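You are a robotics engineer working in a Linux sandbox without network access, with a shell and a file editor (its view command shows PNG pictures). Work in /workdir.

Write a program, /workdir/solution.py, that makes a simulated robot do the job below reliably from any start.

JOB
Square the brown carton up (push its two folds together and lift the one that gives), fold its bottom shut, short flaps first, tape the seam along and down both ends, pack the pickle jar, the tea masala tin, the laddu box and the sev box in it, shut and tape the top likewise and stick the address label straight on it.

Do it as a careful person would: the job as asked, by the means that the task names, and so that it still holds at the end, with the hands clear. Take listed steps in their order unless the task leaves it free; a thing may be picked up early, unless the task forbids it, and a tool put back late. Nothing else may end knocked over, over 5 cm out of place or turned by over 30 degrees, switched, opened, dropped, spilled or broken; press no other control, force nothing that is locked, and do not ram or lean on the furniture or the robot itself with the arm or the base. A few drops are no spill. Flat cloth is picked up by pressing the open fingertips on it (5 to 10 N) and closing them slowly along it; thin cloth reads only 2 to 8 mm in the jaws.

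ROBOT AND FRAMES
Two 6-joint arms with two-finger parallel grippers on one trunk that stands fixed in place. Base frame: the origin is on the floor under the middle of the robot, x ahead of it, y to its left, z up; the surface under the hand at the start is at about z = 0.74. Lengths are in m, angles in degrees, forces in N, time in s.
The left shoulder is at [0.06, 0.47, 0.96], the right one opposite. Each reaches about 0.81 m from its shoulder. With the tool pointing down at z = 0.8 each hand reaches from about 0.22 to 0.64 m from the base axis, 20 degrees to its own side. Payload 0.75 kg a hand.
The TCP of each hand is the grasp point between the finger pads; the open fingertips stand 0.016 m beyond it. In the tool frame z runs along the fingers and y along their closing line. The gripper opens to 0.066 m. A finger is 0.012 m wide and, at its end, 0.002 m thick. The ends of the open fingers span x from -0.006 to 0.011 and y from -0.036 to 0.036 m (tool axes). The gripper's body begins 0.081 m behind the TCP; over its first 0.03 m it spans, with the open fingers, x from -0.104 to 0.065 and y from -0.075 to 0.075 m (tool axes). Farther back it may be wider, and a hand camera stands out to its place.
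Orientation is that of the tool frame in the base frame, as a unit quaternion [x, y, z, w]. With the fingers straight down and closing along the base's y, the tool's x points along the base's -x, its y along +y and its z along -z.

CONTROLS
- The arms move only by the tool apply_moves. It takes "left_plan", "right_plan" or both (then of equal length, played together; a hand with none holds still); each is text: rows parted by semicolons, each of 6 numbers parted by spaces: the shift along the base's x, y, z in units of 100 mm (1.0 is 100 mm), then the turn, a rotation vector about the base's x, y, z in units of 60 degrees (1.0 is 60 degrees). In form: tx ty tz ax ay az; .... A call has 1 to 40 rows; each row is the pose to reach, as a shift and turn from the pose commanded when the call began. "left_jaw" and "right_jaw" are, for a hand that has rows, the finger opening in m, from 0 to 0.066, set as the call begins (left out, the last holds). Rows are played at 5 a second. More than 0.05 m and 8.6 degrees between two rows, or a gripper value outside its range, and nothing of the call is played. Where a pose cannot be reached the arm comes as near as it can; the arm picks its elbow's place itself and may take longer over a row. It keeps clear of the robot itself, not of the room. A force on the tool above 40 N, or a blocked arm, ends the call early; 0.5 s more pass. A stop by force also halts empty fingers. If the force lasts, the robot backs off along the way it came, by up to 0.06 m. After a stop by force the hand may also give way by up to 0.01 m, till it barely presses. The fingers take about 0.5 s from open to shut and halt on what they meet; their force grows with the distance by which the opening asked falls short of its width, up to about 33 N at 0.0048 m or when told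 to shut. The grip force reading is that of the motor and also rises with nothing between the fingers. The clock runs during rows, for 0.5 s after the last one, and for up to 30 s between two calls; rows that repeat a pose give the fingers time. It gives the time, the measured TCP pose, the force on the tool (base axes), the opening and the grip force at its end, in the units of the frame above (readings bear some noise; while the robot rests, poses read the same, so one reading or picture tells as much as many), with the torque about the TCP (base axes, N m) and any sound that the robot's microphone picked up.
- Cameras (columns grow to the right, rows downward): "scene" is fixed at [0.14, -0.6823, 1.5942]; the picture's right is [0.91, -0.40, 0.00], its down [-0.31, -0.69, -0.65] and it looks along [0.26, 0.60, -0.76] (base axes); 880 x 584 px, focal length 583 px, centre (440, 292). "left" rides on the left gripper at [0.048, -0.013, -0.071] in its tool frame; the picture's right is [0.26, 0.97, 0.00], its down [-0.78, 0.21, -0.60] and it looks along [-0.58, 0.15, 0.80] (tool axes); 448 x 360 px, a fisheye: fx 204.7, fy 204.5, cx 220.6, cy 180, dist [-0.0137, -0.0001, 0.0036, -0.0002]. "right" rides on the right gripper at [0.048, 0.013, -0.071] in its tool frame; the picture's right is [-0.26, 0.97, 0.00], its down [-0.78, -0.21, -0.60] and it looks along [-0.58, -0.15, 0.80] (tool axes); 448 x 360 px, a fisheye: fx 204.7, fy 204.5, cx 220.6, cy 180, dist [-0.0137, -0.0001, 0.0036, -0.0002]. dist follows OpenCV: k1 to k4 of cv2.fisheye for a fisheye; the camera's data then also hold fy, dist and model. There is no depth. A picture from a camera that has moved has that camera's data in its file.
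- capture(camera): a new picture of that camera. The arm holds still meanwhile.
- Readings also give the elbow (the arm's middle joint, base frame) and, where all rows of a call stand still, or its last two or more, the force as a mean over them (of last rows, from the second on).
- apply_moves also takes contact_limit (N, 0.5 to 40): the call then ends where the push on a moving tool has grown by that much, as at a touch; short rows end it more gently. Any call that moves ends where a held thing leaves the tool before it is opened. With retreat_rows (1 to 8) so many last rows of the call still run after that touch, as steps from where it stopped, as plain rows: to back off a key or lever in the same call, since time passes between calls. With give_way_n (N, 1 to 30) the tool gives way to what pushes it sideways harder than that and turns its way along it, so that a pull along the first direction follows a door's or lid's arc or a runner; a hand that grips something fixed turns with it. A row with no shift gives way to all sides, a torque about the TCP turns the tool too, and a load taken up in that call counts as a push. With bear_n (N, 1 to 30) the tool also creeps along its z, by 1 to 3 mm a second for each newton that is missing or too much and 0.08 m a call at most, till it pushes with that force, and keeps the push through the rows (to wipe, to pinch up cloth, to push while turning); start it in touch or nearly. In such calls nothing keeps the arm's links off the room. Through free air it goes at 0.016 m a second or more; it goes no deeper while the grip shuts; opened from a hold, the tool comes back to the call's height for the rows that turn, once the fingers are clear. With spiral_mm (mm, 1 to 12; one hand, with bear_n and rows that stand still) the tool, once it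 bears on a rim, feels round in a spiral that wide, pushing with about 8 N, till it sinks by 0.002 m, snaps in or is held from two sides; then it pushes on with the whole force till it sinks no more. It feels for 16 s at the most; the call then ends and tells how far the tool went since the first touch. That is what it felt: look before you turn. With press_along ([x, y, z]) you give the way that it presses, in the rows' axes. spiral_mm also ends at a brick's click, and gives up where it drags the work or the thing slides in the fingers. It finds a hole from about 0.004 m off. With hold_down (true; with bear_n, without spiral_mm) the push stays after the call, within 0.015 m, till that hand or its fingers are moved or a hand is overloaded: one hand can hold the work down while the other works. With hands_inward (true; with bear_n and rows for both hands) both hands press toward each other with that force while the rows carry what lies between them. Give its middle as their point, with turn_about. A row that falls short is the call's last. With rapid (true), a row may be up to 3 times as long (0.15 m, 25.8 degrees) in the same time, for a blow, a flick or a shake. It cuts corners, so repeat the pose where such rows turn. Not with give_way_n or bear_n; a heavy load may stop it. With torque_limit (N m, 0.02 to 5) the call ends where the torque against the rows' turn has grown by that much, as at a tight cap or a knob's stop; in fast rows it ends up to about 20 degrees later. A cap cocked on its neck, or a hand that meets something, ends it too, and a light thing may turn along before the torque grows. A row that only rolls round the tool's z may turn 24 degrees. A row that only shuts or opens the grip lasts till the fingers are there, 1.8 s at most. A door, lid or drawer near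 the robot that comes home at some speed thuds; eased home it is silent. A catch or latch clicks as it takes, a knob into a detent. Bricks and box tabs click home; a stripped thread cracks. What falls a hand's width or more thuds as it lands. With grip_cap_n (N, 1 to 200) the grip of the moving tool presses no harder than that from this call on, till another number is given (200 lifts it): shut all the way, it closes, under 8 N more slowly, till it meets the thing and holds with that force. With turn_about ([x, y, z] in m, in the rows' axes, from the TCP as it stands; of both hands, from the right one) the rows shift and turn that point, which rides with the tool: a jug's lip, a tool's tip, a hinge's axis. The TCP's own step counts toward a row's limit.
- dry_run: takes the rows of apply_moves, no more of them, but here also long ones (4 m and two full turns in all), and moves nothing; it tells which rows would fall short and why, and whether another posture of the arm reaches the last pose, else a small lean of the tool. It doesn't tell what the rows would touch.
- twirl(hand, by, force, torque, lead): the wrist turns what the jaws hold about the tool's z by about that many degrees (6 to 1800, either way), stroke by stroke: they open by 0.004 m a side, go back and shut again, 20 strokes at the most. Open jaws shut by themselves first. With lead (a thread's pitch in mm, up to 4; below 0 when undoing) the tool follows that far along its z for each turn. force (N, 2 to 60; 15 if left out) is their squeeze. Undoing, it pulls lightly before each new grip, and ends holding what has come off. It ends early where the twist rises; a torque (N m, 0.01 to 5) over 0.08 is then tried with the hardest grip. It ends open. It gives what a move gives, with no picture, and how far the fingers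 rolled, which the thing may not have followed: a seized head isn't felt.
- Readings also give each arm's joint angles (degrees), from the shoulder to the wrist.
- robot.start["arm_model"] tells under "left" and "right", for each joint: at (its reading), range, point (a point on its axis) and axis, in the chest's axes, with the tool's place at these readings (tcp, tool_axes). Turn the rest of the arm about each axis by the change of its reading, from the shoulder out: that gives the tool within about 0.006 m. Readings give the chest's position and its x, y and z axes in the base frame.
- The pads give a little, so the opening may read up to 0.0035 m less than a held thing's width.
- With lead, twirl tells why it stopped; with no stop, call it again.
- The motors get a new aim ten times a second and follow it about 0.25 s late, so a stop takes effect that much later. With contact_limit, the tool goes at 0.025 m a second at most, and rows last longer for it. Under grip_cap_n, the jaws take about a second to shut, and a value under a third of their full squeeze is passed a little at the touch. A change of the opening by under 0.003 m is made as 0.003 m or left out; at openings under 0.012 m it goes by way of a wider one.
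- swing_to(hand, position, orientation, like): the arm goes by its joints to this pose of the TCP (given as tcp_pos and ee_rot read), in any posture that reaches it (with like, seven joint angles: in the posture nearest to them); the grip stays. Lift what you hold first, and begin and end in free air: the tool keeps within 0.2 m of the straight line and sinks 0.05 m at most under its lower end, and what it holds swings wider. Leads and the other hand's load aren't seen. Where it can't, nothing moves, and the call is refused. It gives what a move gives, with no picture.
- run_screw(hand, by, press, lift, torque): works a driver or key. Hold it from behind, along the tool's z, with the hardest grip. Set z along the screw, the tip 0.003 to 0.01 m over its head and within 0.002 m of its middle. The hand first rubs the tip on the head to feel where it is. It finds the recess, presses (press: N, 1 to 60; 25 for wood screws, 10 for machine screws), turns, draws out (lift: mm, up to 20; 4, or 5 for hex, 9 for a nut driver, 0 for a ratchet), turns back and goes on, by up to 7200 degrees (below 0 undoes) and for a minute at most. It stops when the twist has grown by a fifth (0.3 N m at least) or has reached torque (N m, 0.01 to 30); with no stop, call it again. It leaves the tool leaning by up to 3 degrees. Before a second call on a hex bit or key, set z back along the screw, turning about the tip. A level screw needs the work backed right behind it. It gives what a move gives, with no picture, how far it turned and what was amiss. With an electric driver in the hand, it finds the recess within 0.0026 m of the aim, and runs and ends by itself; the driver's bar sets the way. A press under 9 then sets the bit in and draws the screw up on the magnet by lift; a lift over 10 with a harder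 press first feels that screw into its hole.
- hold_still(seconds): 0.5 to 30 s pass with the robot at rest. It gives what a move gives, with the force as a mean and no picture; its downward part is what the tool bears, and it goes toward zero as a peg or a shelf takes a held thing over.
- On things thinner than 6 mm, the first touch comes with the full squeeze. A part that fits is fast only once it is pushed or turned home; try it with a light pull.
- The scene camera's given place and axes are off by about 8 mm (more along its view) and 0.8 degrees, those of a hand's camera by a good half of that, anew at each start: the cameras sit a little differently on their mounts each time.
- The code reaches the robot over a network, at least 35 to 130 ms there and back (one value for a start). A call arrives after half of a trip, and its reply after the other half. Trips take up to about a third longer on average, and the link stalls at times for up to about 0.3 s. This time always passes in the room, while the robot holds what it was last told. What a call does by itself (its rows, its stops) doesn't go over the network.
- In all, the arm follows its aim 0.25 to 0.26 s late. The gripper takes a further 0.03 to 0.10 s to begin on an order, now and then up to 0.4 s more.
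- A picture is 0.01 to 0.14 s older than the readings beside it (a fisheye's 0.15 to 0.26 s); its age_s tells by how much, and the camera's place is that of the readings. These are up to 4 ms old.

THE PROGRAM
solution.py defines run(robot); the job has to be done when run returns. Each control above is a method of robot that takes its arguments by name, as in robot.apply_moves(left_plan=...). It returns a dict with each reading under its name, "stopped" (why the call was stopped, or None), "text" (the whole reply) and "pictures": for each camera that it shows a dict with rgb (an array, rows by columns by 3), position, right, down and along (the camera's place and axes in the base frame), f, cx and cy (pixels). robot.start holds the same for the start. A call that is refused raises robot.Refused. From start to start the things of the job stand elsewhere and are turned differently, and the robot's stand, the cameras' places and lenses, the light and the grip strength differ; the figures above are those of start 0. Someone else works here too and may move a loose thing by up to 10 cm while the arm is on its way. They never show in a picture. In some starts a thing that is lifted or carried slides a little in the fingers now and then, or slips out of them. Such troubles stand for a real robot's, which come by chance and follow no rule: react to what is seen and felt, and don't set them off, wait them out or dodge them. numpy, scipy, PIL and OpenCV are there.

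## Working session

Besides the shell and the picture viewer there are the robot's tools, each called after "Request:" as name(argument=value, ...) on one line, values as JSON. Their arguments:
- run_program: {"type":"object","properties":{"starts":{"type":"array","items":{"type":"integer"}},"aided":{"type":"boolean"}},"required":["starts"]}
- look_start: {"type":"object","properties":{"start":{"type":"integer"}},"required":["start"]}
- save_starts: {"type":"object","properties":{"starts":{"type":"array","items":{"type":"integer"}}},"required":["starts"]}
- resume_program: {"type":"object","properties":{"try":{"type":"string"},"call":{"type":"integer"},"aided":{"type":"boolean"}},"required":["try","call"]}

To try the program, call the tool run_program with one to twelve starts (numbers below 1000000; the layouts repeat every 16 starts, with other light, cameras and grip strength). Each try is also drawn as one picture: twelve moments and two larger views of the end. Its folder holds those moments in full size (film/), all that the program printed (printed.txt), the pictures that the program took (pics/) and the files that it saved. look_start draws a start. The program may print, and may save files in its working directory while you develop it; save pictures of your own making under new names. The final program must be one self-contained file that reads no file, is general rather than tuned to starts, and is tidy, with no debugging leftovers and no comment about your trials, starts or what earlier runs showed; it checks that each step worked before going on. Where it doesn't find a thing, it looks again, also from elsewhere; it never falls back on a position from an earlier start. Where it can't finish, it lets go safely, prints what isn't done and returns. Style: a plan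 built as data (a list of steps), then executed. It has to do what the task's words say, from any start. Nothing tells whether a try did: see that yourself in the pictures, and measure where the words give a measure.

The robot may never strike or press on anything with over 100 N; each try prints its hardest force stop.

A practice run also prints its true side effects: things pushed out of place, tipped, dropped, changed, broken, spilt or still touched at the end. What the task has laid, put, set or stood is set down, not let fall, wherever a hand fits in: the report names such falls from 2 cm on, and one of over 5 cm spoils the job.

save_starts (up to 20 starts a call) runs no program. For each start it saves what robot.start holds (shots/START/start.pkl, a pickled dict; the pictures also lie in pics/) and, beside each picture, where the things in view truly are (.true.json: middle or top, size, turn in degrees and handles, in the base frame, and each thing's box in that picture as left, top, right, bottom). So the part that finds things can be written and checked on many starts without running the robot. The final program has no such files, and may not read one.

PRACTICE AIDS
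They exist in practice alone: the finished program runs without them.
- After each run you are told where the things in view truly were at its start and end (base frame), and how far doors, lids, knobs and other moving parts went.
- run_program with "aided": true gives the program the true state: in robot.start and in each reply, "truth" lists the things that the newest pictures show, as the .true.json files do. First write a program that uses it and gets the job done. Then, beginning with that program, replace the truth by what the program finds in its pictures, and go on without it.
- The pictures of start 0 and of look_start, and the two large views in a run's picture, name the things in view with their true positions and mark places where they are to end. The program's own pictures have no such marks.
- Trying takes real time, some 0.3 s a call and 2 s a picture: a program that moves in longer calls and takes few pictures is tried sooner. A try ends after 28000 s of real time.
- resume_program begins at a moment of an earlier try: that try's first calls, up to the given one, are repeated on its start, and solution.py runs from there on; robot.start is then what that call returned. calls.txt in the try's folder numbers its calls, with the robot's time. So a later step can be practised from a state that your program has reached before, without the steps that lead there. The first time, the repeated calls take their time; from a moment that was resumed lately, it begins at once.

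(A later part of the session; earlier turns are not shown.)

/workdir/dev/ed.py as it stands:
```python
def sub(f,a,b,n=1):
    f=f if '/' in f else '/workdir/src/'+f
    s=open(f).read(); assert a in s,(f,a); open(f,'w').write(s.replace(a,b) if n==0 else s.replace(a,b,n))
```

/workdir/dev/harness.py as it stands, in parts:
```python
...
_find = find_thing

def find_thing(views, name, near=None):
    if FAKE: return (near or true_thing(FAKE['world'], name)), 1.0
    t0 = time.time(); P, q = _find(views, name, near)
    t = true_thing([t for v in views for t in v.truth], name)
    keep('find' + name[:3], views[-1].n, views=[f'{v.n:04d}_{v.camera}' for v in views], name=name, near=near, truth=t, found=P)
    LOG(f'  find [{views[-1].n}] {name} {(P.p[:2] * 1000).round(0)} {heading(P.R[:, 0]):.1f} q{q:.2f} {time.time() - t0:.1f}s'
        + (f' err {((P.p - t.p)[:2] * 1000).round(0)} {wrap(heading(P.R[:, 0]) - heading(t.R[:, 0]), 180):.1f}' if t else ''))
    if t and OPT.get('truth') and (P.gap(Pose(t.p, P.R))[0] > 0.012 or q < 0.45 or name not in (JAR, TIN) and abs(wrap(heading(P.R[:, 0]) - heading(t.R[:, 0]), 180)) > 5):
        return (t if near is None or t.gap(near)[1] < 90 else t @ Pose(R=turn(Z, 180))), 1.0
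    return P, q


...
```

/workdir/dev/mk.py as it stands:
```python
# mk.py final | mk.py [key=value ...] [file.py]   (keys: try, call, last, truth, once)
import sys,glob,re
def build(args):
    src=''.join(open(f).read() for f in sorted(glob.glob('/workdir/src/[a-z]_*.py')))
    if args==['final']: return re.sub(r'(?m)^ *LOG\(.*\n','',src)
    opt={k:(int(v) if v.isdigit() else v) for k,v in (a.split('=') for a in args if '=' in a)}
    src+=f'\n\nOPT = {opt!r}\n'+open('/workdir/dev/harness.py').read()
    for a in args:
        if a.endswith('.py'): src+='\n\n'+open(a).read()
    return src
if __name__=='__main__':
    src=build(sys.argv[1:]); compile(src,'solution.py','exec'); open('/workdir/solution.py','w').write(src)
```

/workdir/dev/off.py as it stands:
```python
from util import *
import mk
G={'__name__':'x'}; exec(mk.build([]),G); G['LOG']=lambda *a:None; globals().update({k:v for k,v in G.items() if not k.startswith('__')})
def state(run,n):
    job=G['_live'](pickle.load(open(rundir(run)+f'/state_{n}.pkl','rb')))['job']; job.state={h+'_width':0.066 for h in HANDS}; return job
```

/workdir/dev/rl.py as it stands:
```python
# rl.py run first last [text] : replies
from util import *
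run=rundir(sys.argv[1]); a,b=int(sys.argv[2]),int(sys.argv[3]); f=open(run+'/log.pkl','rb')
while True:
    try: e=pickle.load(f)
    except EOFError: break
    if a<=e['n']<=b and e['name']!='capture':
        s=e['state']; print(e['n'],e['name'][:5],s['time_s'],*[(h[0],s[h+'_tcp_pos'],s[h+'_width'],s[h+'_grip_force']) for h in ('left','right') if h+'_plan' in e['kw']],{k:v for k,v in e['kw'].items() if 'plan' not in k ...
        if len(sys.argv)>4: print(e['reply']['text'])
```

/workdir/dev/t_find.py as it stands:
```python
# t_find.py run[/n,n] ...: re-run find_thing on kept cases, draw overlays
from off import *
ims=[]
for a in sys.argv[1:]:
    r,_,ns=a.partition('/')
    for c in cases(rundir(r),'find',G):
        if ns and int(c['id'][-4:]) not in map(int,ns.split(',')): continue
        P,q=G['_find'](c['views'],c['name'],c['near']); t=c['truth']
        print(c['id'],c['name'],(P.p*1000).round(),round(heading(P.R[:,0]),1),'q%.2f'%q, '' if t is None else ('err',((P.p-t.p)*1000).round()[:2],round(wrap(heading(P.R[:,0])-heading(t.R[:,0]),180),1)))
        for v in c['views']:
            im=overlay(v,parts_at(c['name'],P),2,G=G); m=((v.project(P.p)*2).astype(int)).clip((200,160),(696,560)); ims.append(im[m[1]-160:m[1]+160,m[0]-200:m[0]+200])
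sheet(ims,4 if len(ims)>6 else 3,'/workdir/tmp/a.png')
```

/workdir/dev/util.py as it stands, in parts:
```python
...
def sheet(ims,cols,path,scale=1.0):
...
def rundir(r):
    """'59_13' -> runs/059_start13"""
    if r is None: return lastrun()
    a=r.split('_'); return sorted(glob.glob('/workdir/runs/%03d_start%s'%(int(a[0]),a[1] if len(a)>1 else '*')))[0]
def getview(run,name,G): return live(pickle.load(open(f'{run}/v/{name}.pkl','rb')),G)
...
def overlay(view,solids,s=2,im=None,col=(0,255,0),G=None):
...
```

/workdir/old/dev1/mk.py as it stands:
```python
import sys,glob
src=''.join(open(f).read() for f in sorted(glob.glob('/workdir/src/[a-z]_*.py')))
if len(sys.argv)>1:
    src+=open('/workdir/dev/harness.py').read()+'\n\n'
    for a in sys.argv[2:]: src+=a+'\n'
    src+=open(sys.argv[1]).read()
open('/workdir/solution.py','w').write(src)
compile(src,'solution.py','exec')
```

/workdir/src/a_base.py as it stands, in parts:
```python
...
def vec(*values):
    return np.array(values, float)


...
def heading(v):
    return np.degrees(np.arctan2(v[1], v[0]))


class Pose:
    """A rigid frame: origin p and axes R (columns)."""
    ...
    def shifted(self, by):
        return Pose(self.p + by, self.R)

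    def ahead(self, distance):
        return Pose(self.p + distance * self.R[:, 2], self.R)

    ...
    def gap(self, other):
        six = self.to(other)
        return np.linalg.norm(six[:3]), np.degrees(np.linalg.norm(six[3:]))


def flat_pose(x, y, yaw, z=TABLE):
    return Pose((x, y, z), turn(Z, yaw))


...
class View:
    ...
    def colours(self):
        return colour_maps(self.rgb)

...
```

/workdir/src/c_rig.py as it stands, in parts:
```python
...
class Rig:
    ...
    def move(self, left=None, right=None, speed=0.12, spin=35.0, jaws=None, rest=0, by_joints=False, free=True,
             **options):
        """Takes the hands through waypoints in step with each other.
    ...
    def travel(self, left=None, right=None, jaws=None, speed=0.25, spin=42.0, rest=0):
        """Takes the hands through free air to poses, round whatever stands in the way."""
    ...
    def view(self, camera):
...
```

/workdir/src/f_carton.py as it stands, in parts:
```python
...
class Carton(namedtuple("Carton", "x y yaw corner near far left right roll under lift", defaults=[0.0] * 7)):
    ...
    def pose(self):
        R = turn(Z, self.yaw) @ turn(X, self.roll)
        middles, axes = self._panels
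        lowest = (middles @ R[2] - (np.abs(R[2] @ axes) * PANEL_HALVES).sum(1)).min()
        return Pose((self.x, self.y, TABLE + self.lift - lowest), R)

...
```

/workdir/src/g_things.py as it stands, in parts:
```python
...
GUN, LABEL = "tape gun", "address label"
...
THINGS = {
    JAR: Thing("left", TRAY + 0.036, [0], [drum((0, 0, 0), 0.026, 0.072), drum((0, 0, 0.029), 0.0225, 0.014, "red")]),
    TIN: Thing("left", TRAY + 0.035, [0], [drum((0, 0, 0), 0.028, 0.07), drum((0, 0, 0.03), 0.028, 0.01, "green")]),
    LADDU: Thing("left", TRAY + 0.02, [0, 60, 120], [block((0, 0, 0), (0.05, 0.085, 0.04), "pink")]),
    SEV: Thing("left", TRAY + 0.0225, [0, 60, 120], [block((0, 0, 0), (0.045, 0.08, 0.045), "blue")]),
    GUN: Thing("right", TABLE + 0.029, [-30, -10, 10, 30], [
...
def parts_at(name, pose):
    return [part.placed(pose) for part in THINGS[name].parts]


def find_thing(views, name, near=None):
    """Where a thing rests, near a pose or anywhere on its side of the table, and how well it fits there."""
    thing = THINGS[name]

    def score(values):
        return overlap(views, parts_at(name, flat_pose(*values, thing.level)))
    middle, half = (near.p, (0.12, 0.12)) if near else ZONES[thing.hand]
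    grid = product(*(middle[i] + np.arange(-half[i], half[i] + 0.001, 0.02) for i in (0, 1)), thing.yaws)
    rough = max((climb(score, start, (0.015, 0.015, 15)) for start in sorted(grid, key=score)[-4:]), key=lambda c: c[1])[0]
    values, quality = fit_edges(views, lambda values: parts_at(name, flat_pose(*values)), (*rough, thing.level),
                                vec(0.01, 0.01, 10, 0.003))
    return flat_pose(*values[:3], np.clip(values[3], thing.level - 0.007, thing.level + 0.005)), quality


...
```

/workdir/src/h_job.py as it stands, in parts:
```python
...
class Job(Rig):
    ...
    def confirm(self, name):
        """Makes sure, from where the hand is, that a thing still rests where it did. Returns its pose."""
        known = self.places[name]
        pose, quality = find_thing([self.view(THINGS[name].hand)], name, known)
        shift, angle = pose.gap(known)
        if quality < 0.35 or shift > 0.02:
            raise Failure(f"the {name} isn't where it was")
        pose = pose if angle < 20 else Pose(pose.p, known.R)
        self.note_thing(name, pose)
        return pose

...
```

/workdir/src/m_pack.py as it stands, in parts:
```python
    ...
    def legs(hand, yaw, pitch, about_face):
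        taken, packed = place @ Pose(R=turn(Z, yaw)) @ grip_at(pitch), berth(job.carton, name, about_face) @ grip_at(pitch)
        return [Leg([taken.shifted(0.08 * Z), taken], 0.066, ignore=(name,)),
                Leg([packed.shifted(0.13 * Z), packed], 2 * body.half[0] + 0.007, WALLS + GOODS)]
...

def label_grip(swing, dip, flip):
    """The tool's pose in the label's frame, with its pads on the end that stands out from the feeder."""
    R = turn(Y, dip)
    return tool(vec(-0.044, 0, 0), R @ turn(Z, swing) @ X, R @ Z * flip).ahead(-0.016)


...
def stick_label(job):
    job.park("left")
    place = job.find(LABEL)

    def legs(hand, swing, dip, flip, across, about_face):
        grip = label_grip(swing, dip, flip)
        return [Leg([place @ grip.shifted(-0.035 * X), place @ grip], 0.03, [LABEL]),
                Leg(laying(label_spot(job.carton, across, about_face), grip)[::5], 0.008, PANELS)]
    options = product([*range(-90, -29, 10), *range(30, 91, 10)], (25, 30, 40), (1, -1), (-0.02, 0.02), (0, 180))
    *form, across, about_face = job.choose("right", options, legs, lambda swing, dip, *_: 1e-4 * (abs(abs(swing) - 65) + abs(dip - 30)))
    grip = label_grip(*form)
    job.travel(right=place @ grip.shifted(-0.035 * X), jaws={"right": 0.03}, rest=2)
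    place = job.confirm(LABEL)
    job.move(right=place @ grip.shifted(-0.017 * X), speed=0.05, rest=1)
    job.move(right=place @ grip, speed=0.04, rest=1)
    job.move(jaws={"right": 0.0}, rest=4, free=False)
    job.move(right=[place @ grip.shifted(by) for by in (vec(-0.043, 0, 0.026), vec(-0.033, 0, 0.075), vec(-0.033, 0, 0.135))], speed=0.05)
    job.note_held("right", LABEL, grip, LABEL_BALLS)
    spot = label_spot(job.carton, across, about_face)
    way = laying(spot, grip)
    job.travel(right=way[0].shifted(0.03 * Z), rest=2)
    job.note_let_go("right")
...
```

View /workdir/tmp/a.png

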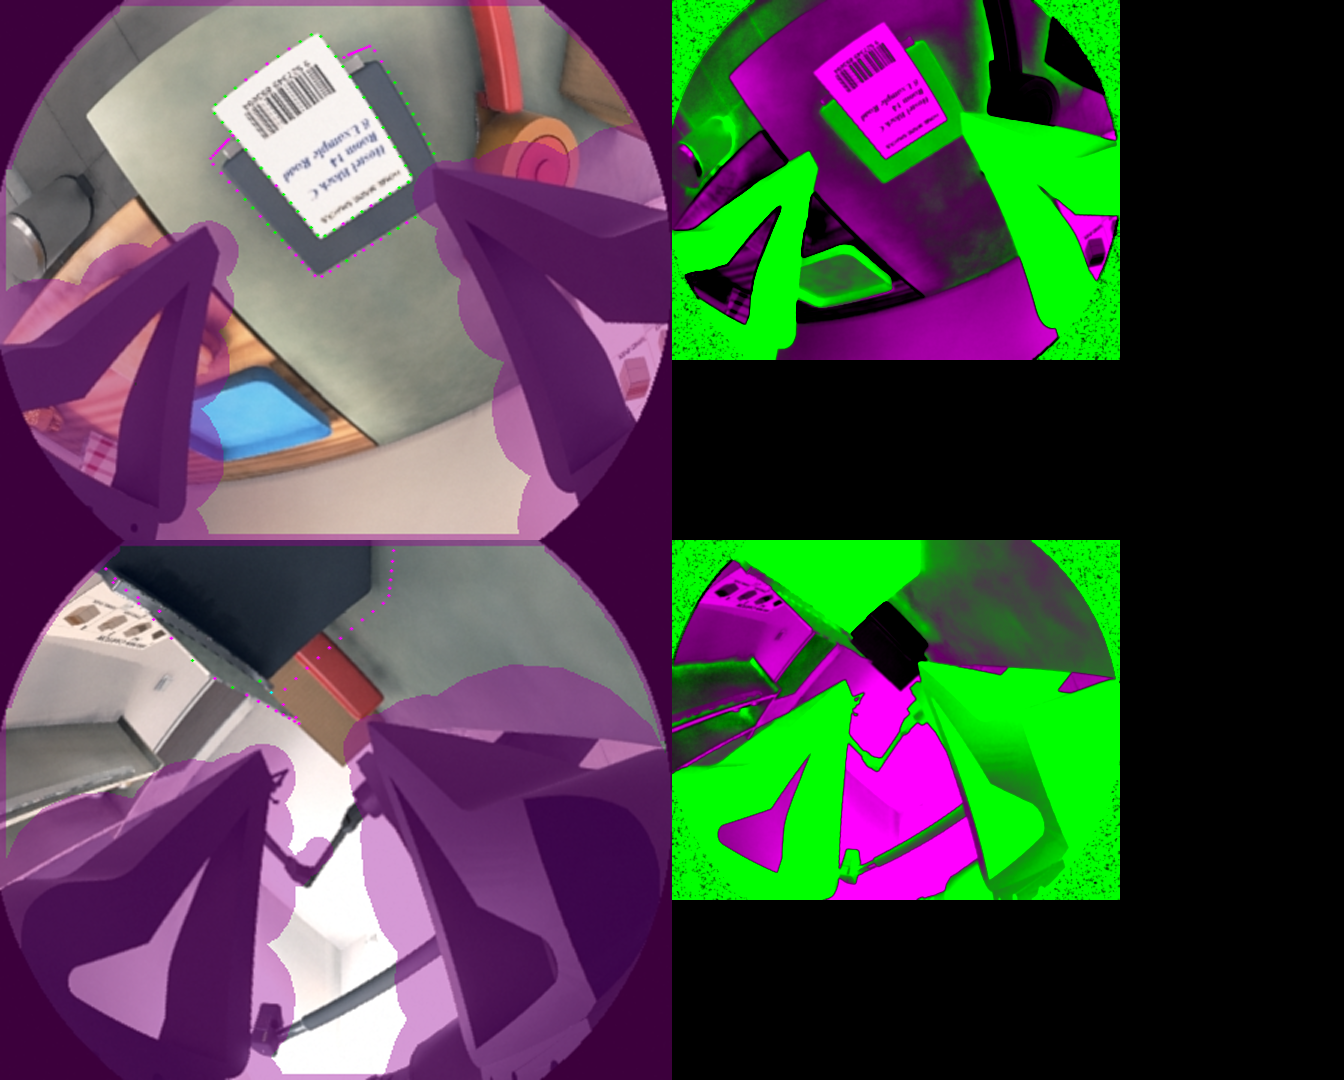

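```bash
cd /workdir/dev; cat > /tmp/e.py <<'E'
import sys; sys.path.insert(0,'/workdir/dev')
from ed import sub
sub('m_pack.py','''def label_grip(swing, dip, flip):
    """The tool's pose in the label's frame, with its pads on the end that stands out from the feeder."""''','''def label_grip(swing, dip):
    """The tool's pose in the label's frame, camera up, with its pads on the end that stands out from the feeder."""''')
sub('m_pack.py',"R @ Z * flip).ahead(-0.016)","R @ Z * np.sign(swing)).ahead(-0.016)")
sub('m_pack.py','''    def legs(hand, swing, dip, flip, across, about_face):
        grip = label_grip(swing, dip, flip)''','''    def legs(hand, swing, dip, across, about_face):
        grip = label_grip(swing, dip)''')
sub('m_pack.py',"(25, 30, 40), (1, -1), (-0.02","(25, 30, 40), (-0.02")
sub('m_pack.py','''    job.travel(right=place @ grip.shifted(-0.035 * X), jaws={"right": 0.03}, rest=2)
    place = job.confirm(LABEL)
    job.move(right=place @ grip.shifted(-0.017 * X), speed=0.05, rest=1)''','''    job.travel(right=place @ grip.shifted(vec(-0.035, 0, 0.04)), jaws={"right": 0.03}, rest=2)
    place = job.confirm(LABEL)
    job.move(right=[place @ grip.shifted(-back * X) for back in (0.035, 0.017)], speed=0.05, rest=1)''')
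E
python3 /tmp/e.py; cd ..; python3 dev/mk.py try=073_start1 call=394 once=1 spy=398
```

```text
(no output)
```

Request:
resume_program(try="073_start1", call=394, aided=true)

```text
start 1: the program ran to its end; ended at 874 s after 7 calls; force stops 0; side effects: none; picture: runs/074_start1/film.png
truly, at the start (base frame, m): brown carton middle [0.427, 0.05, 0.742], turned -91.0 degrees; pickle jar middle [0.53, 0.464, 0.78], turned -54.0 degrees; brown carton inside top [0.384, 0.051, 0.813], turned -91.0 degrees; tea masala tin middle [0.576, 0.379, 0.779], turned -68.0 degrees; laddu box middle [0.44, 0.415, 0.764], turned -59.0 degrees; sev box middle [0.486, 0.33, 0.766], turned -59.0 degrees; address label middle [0.382, -0.46, 0.815], turned -82.0 degrees; brown carton back bottom flap middle [0.34, -0.088, 0.751], turned to 0.0 degrees (shut 90.0, open 0.0); brown carton front bottom flap middle [0.343, 0.052, 0.742], turned to 0.0 degrees (shut 90.0, open 0.0); brown carton back wall middle [0.424, -0.09, 0.751], turned to 178.0 degrees (shut 90.0, open 0.0); brown carton left bottom flap middle [0.347, 0.087, 0.748], turned to 0.0 degrees (shut 90.0, open 0.0); brown carton left wall middle [0.427, 0.085, 0.748], turned to 2.0 degrees (shut 90.0, open 0.0); brown carton back top flap middle [0.508, -0.091, 0.751], turned to 0.0 degrees (shut 90.0, open 0.0); brown carton front top flap middle [0.51, 0.049, 0.742], turned to 0.0 degrees (shut 90.0, open 0.0); brown carton left top flap middle [0.507, 0.084, 0.748], turned to 0.0 degrees (shut 90.0, open 0.0); yellow tray middle [0.505, 0.395, 0.746], turned -62.0 degrees
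truly, at the end (base frame, m): brown carton middle [0.427, -0.011, 0.79], turned -32.0 degrees; pickle jar middle [0.348, -0.008, 0.783], turned 79.0 degrees; brown carton inside top [0.389, -0.071, 0.748], turned -32.0 degrees; tea masala tin middle [0.311, -0.067, 0.782], turned 74.0 degrees; laddu box middle [0.455, -0.116, 0.767], turned 149.0 degrees; sev box middle [0.402, -0.073, 0.766], turned 149.0 degrees; address label middle [0.382, -0.46, 0.815], turned -82.0 degrees; label feeder middle [0.408, -0.457, 0.777], turned -82.0 degrees; red tape gun middle [0.461, -0.282, 0.769], turned -10.0 degrees; yellow tray middle [0.505, 0.395, 0.746], turned -62.0 degrees; folded yellow t-shirt middle [0.483, -0.759, 0.77], turned -89.0 degrees; folded yellow t-shirt middle [0.487, -0.755, 0.75], turned -91.0 degrees; brown carton back wall middle [0.351, -0.132, 0.79], turned to 90.0 degrees (shut 90.0, open 0.0); brown carton back top flap middle [0.37, -0.102, 0.838], turned to 90.0 degrees (shut 90.0, open 0.0); brown carton right top flap middle [0.449, -0.109, 0.834], turned to 89.9 degrees (shut 90.0, open 0.0); brown carton right wall middle [0.48, -0.128, 0.79], turned to 90.0 degrees (shut 90.0, open 0.0)
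truly, parts that move: brown carton back bottom flap turns from 90 (shut) to 0 (open) degrees: 0 at the start, 0 to 90.1 on the way, 90 at the end; brown carton front bottom flap turns from 90 (shut) to 0 (open) degrees: 0 at the start, 0 to 90.1 on the way, 90 at the end; brown carton back wall turns from 90 (shut) to 0 (open) degrees: 178 at the start, 90 to 178 on the way, 90 at the end; brown carton left bottom flap turns from 90 (shut) to 0 (open) degrees: 0 at the start, 0 to 89.8 on the way, 89.7 at the end; brown carton left wall turns from 90 (shut) to 0 (open) degrees: 2 at the start, 2 to 90 on the way, 90 at the end; brown carton back top flap turns from 90 (shut) to 0 (open) degrees: 0 at the start, -43.7 to 90.3 on the way, 90 at the end; brown carton front top flap turns from 90 (shut) to 0 (open) degrees: 0 at the start, -41.6 to 90.3 on the way, 90.3 at the end; brown carton left top flap turns from 90 (shut) to 0 (open) degrees: 0 at the start, -43.6 to 102.6 on the way, 89.9 at the end
```

```bash
cd /workdir; V=vantage W=220 dev/lg 74 | tail -60
```

```text
# 074_start1
== 23 stick the label on [394] sim 862 real 0
   mv 395 ('l', [1, -3, 3, 1, 0, 0], [2, -1, 1])
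   mv 396 ('r', [1, 3, 6, 0, 1, 1], [5, 0, 1])
  find [397] address label [ 387. -455.] 8.5 q0.63 0.2s err [5. 5.] 0.5
  choose stick_label right 0.0164 (60, 30, -0.02, 0) 
   mv 398 ('r', [0, 1, 3, 0, 0, -1], [2, -1, 0])
     spy [399] (389 -71 -32.0 th90.0 n90 f90 l90 r90 R0) tilt 0
  find [400] address label [ 259. -404.] -47.9 q0.11 0.2s err [-123.   56.] -55.9
!! [400] attempt 0 Failure("the address label isn't where it was") [('stick_label', 1957), ('confirm', 1182)]
STOPPED at 23 stick the label on
```

```bash
cd /workdir/dev; python3 - <<'E'
from off import *
r=rundir('74_1'); ims=[]
P=flat_pose(0.387,-0.455,8.7,THINGS[LABEL].level)
for n in ('0400_right',):
    v=getview(r,n,G); ims.append(overlay(v,parts_at(LABEL,P),1.5,G=G))
    ims.append((np.dstack([v.colours['white'],v.colours['dark'],v.colours['white']])*255).astype(np.uint8))
    print(v.pose.p)
sheet(ims,2,'/workdir/tmp/a.png')
E
```

```text
[ 0.261  -0.5178  0.9014]
```

View /workdir/tmp/a.png

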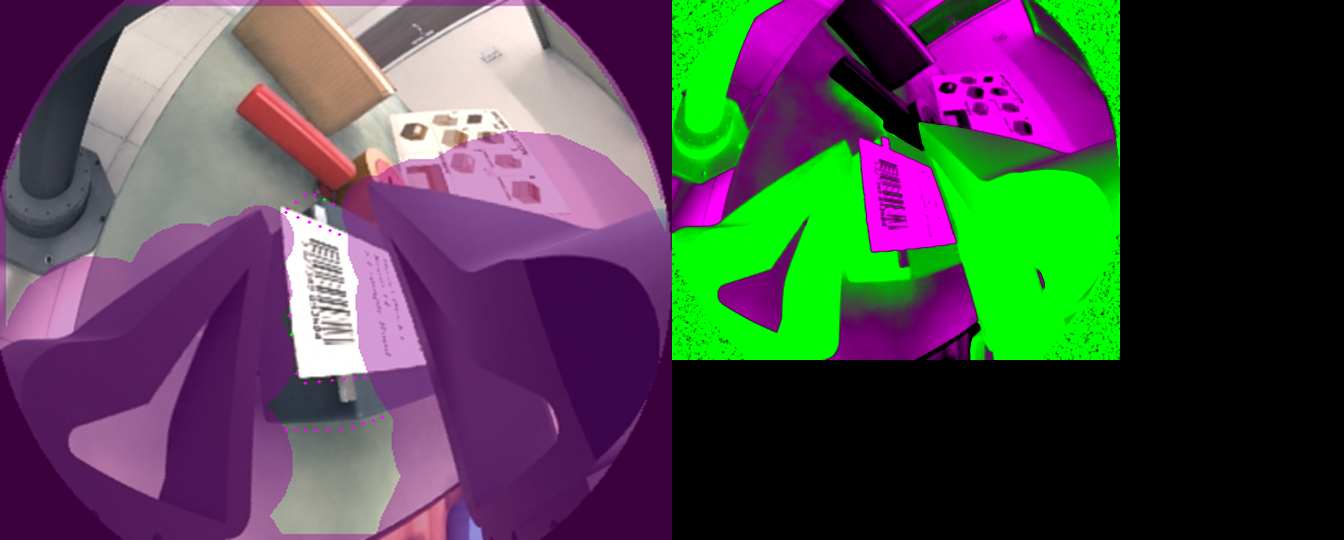

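```bash
cd /workdir/dev; cat > /tmp/e.py <<'E'
import sys; sys.path.insert(0,'/workdir/dev')
from ed import sub
sub('g_things.py','''def find_thing(views, name, near=None):
    """Where a thing rests, near a pose or anywhere on its side of the table, and how well it fits there."""''','''def find_thing(views, name, near=None, reach=0.12):
    """Where a thing rests, within reach of a pose or anywhere on its side of the table, and how well it fits there."""''')
sub('g_things.py',"(near.p, (0.12, 0.12)) if near","(near.p, (reach, reach)) if near")
sub('g_things.py',"for i in (0, 1)), thing.yaws)","for i in (0, 1)),\n                   thing.yaws if reach else [heading(near.R[:, 0])])")
sub('h_job.py',"find_thing([self.view(THINGS[name].hand)], name, known)","find_thing([self.view(THINGS[name].hand)], name, known, 0)")
sub('h_job.py',"        pose = pose if angle < 20 else Pose(pose.p, known.R)\n","")
sub('h_job.py','''        shift, angle = pose.gap(known)
        if quality < 0.35 or shift > 0.02:''','''        if quality < 0.35 or pose.gap(known)[0] > 0.02:''')
sub('./harness.py',"def find_thing(views, name, near=None):","def find_thing(views, name, near=None, reach=0.12):")
sub('./harness.py',"P, q = _find(views, name, near)","P, q = _find(views, name, near, reach)")
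sub('./harness.py',"name=name, near=near,","name=name, near=near, reach=reach,")
sub('./t_find.py',"c['near'])","c['near'],c.get('reach',0.12))")
sub('m_pack.py','''grip.shifted(vec(-0.035, 0, 0.04)), jaws={"right": 0.03}, rest=2)''','''grip.shifted(vec(-0.035, 0, 0.015)), jaws={"right": 0.066}, rest=2)''')
sub('m_pack.py','''for back in (0.035, 0.017)], speed=0.05, rest=1)''','''for back in (0.035, 0.017)], jaws={"right": 0.03}, speed=0.04, rest=1)''')
E
python3 /tmp/e.py; cd ..; python3 dev/mk.py try=073_start1 call=394 once=1
```

```text
(no output)
```

Request:
resume_program(try="073_start1", call=394, aided=true)

```text
start 1: the program ran to its end; ended at 939 s after 27 calls; force stops 0; side effects: none; picture: runs/075_start1/film.png
truly, at the start (base frame, m): brown carton middle [0.427, 0.05, 0.742], turned -91.0 degrees; pickle jar middle [0.53, 0.464, 0.78], turned -54.0 degrees; brown carton inside top [0.384, 0.051, 0.813], turned -91.0 degrees; tea masala tin middle [0.576, 0.379, 0.779], turned -68.0 degrees; laddu box middle [0.44, 0.415, 0.764], turned -59.0 degrees; sev box middle [0.486, 0.33, 0.766], turned -59.0 degrees; address label middle [0.382, -0.46, 0.815], turned -82.0 degrees; brown carton back bottom flap middle [0.34, -0.088, 0.751], turned to 0.0 degrees (shut 90.0, open 0.0); brown carton front bottom flap middle [0.343, 0.052, 0.742], turned to 0.0 degrees (shut 90.0, open 0.0); brown carton back wall middle [0.424, -0.09, 0.751], turned to 178.0 degrees (shut 90.0, open 0.0); brown carton left bottom flap middle [0.347, 0.087, 0.748], turned to 0.0 degrees (shut 90.0, open 0.0); brown carton left wall middle [0.427, 0.085, 0.748], turned to 2.0 degrees (shut 90.0, open 0.0); brown carton back top flap middle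 [0.508, -0.091, 0.751], turned to 0.0 degrees (shut 90.0, open 0.0); brown carton front top flap middle [0.51, 0.049, 0.742], turned to 0.0 degrees (shut 90.0, open 0.0); brown carton left top flap middle [0.507, 0.084, 0.748], turned to 0.0 degrees (shut 90.0, open 0.0); yellow tray middle [0.505, 0.395, 0.746], turned -62.0 degrees
truly, at the end (base frame, m): brown carton middle [0.427, -0.011, 0.79], turned -32.0 degrees; address label middle [0.377, -0.086, 0.84], turned -121.0 degrees; label feeder middle [0.408, -0.457, 0.777], turned -82.0 degrees; red tape gun middle [0.461, -0.282, 0.769], turned -10.0 degrees; yellow tray middle [0.505, 0.395, 0.746], turned -62.0 degrees; brown carton back wall middle [0.351, -0.132, 0.79], turned to 90.0 degrees (shut 90.0, open 0.0); brown carton back top flap middle [0.37, -0.102, 0.838], turned to 90.1 degrees (shut 90.0, open 0.0); folded yellow t-shirt middle [0.483, -0.759, 0.77], turned -89.0 degrees; brown carton left top flap middle [0.329, -0.034, 0.834], turned to 89.9 degrees (shut 90.0, open 0.0); brown carton front top flap middle [0.408, -0.041, 0.838], turned to 90.2 degrees (shut 90.0, open 0.0); folded yellow t-shirt middle [0.487, -0.755, 0.75], turned -91.0 degrees
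truly, parts that move: brown carton back bottom flap turns from 90 (shut) to 0 (open) degrees: 0 at the start, 0 to 90 on the way, 90 at the end; brown carton front bottom flap turns from 90 (shut) to 0 (open) degrees: 0 at the start, 0 to 0 on the way, 0 at the end; brown carton back wall turns from 90 (shut) to 0 (open) degrees: 178 at the start, 90 to 178 on the way, 90 at the end; brown carton left bottom flap turns from 90 (shut) to 0 (open) degrees: 0 at the start, 0 to 0 on the way, 0 at the end; brown carton left wall turns from 90 (shut) to 0 (open) degrees: 2 at the start, 2 to 90 on the way, 90 at the end; brown carton back top flap turns from 90 (shut) to 0 (open) degrees: 0 at the start, 0 to 90.1 on the way, 90.1 at the end; brown carton front top flap turns from 90 (shut) to 0 (open) degrees: 0 at the start, 0 to 90.3 on the way, 90.2 at the end; brown carton left top flap turns from 90 (shut) to 0 (open) degrees: 0 at the start, 0 to 89.9 on the way, 89.9 at the end
```

```bash
cd /workdir; V=vantage W=220 dev/lg 75 | tail -60
```

```text
# 075_start1
== 23 stick the label on [394] sim 862 real 0
   mv 395 ('l', [1, -3, 3, 1, 0, 0], [4, -1, 0])
   mv 396 ('r', [0, 3, 6, 0, 0, 1], [4, 0, 1])
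  find [397] address label [ 387. -455.] 9.1 q0.60 0.2s err [5. 5.] 1.1
  choose stick_label right 0.0164 (60, 30, -0.02, 0) 
   mv 398 ('r', [1, 1, 4, 0, 0, -1], [0, 0, 0])
  find [399] address label [ 389. -453.] 8.2 q0.59 0.0s err [7. 7.] 0.2
   mv 400 ('r', [1, 0, -2, 0, 0, 0], [-2, 0, 2])
   mv 401 ('r', [0, 0, 0, 0, 0, 0], [-2, 1, 2])
   mv 402 ('r', [1, 0, 4, 1, -1, 0], [-3, 0, 16])
   mv 403 ('r', [0, 0, 1, 0, 0, 0], [0, 0, -2])
   mv 405 ('r', [-1, -3, -6, -2, 1, 0], [0, 0, 2])
   mv 406 ('r', [-1, 1, 1, 0, 0, 0], [-2, -2, 2])
  choose stick_label left 0.019 ((58.956172013665025), 40, 20, 240) 
   mv 407 ('l', [-2, 2, -14, 0, 1, 0], [-5, 6, 1])
   mv 408 ('l', [1, -3, 6, -1, 0, -1], [2, -1, 1])
   mv 409 ('l', [1, -3, 14, -2, 0, 1], [4, -4, 14])
   mv 410 ('r', [3, -1, -1, 0, 0, -1], [0, 0, -2])
   mv 411 ('r', [2, -1, -1, 0, 0, 0], [0, -3, 2])
   mv 412 ('r', [3, -1, -2, -1, 0, 0], [1, 3, -2])
   mv 413 ('l', [-1, 3, -2, 1, 0, 0], [-1, 1, -2])
   mv 414 ('r', [-2, 2, 6, 0, 1, -1], [0, 0, -2])
  choose smooth_label left 0.0144 ((-31.043827986334975), -40, 0, 0) 
   mv 415 ('l', [3, 1, -1, 1, -1, 0], [-2, 5, 0])
   mv 417 ('l', [-2, 0, 4, 0, 0, 0], [0, 0, -2])
   mv 418 ('l', [1, 1, -1, 0, 1, 1], [1, -3, 0]) ('r', [1, -1, -3, 0, 0, 0], [-2, -2, 0])
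  track [420] (391 -67 -31.2 th90.0 n90 f90 l90 r90 R0) q0.51 0.2s true (389 -72 -31.9 th90.0 n90 f90 l90 r90 R0)
== 24 take the hands away [420] sim 935 real 124
   mv 421 ('l', [-1, -3, 11, 0, -1, 0], [4, -1, 1]) ('r', [-1, 2, 2, 0, 0, 0], [3, 0, 0])
== END [421] sim 939 real 127
```

View /workdir/runs/075_start1/film.png

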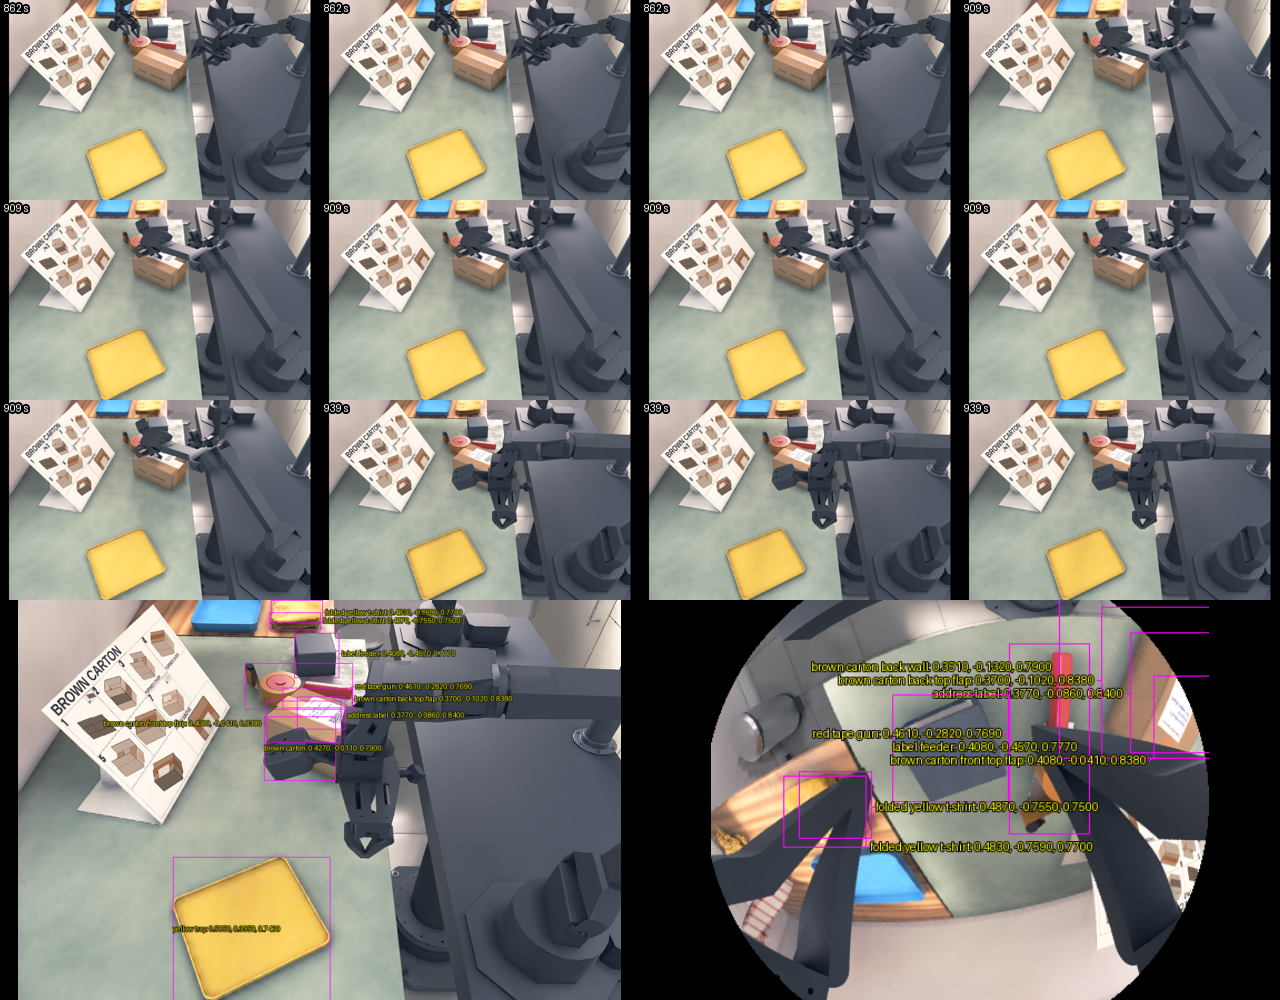

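```bash
cd /workdir
cp -r src old/src_075; python3 dev/rl.py 75_1 402 403 t | cut -c1-400; cd dev; python3 show.py -r 75_1 -a 419 -b 420 -s 2 -c 2
```

```text
402 apply 878.2 ('r', [0.336, -0.4728, 0.8264], 0.0046, 24.7) {'right_jaw': 0.0} 
time_s: 878.2
left_tcp_pos: [0.3328, 0.4189, 1.0247]
left_ee_rot: [-0.012, 1.0, -0.023, 0.013]
left_ft_force: [2.5, 0.1, 0.9]
left_mean force: [2.0, -0.51, -0.02]
left_torque: [-0.02, -0.04, 0.01]
left_width: 0.0656
left_grip_force: 0.1
left_joint angles: [8.9, -16.2, 0.0, 114.0, 2.4, 80.3, 9.8]
left_elbow: [0.034, 0.4741, 1.2649]
right_tcp_pos: [0.336, -0.4728, 0.8264]
right_ee_rot: [0.303, 0.715, 0.627, -0.059]
right_ft_force: [-3.4, 0.0, 16.2]
right_mean force: [-3.97, -1.58, 13.4]
right_torque: [0.19, -0.35, -0.08]
right_width: 0.0046
right_grip_force: 24.7
right_joint angles: [-41.0, 37.4, 0.0, 131.4, 64.8, 82.7, -51.3]
right_elbow: [0.2329, -0.6209, 1.162]
right joints allow a turn about the tool's z of: [220.0, -120.0]
chest position: [-0.0001, 0.0003, 0.96]
chest axes: [[1.0, 0.0, 0.0003], [0.0, 1.0, -0.0002], [-0.0003, 0.0002, 1.0]]
403 apply 882.2 ('r', [0.3018, -0.4771, 0.9556], 0.0002, 24.7) {} 
time_s: 882.2
left_tcp_pos: [0.3325, 0.419, 1.0249]
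left_ee_rot: [-0.012, 1.0, -0.023, 0.013]
left_ft_force: [1.7, -0.9, 0.2]
left_torque: [0.01, -0.04, 0.01]
left_width: 0.0656
left_grip_force: 0.0
left_joint angles: [8.9, -16.2, 0.0, 114.0, 2.4, 80.3, 9.8]
left_elbow: [0.034, 0.4741, 1.2649]
right_tcp_pos: [0.3018, -0.4771, 0.9556]
right_ee_rot: [0.308, 0.724, 0.614, -0.065]
right_ft_force: [0.3, 0.0, -2.3]
right_torque: [-0.1, 0.04, -0.04]
right_width: 0.0002
right_grip_force: 24.7
right_joint angles: [-46.1, 7.2, 0.0, 138.2, 58.3, 94.2, -31.1]
right_elbow: [0.127, -0.54, 1.25]
right joints allow a turn about the tool's z of: [200.0, -140.0]
chest position: [0.0001, 0.0001, 0.96]
chest axes: [[1.0, 0.0, 0.0], [0.0, 1.0, 0.0], [0.0, 0.0, 1.0]]
/workdir/runs/075_start1 2
```

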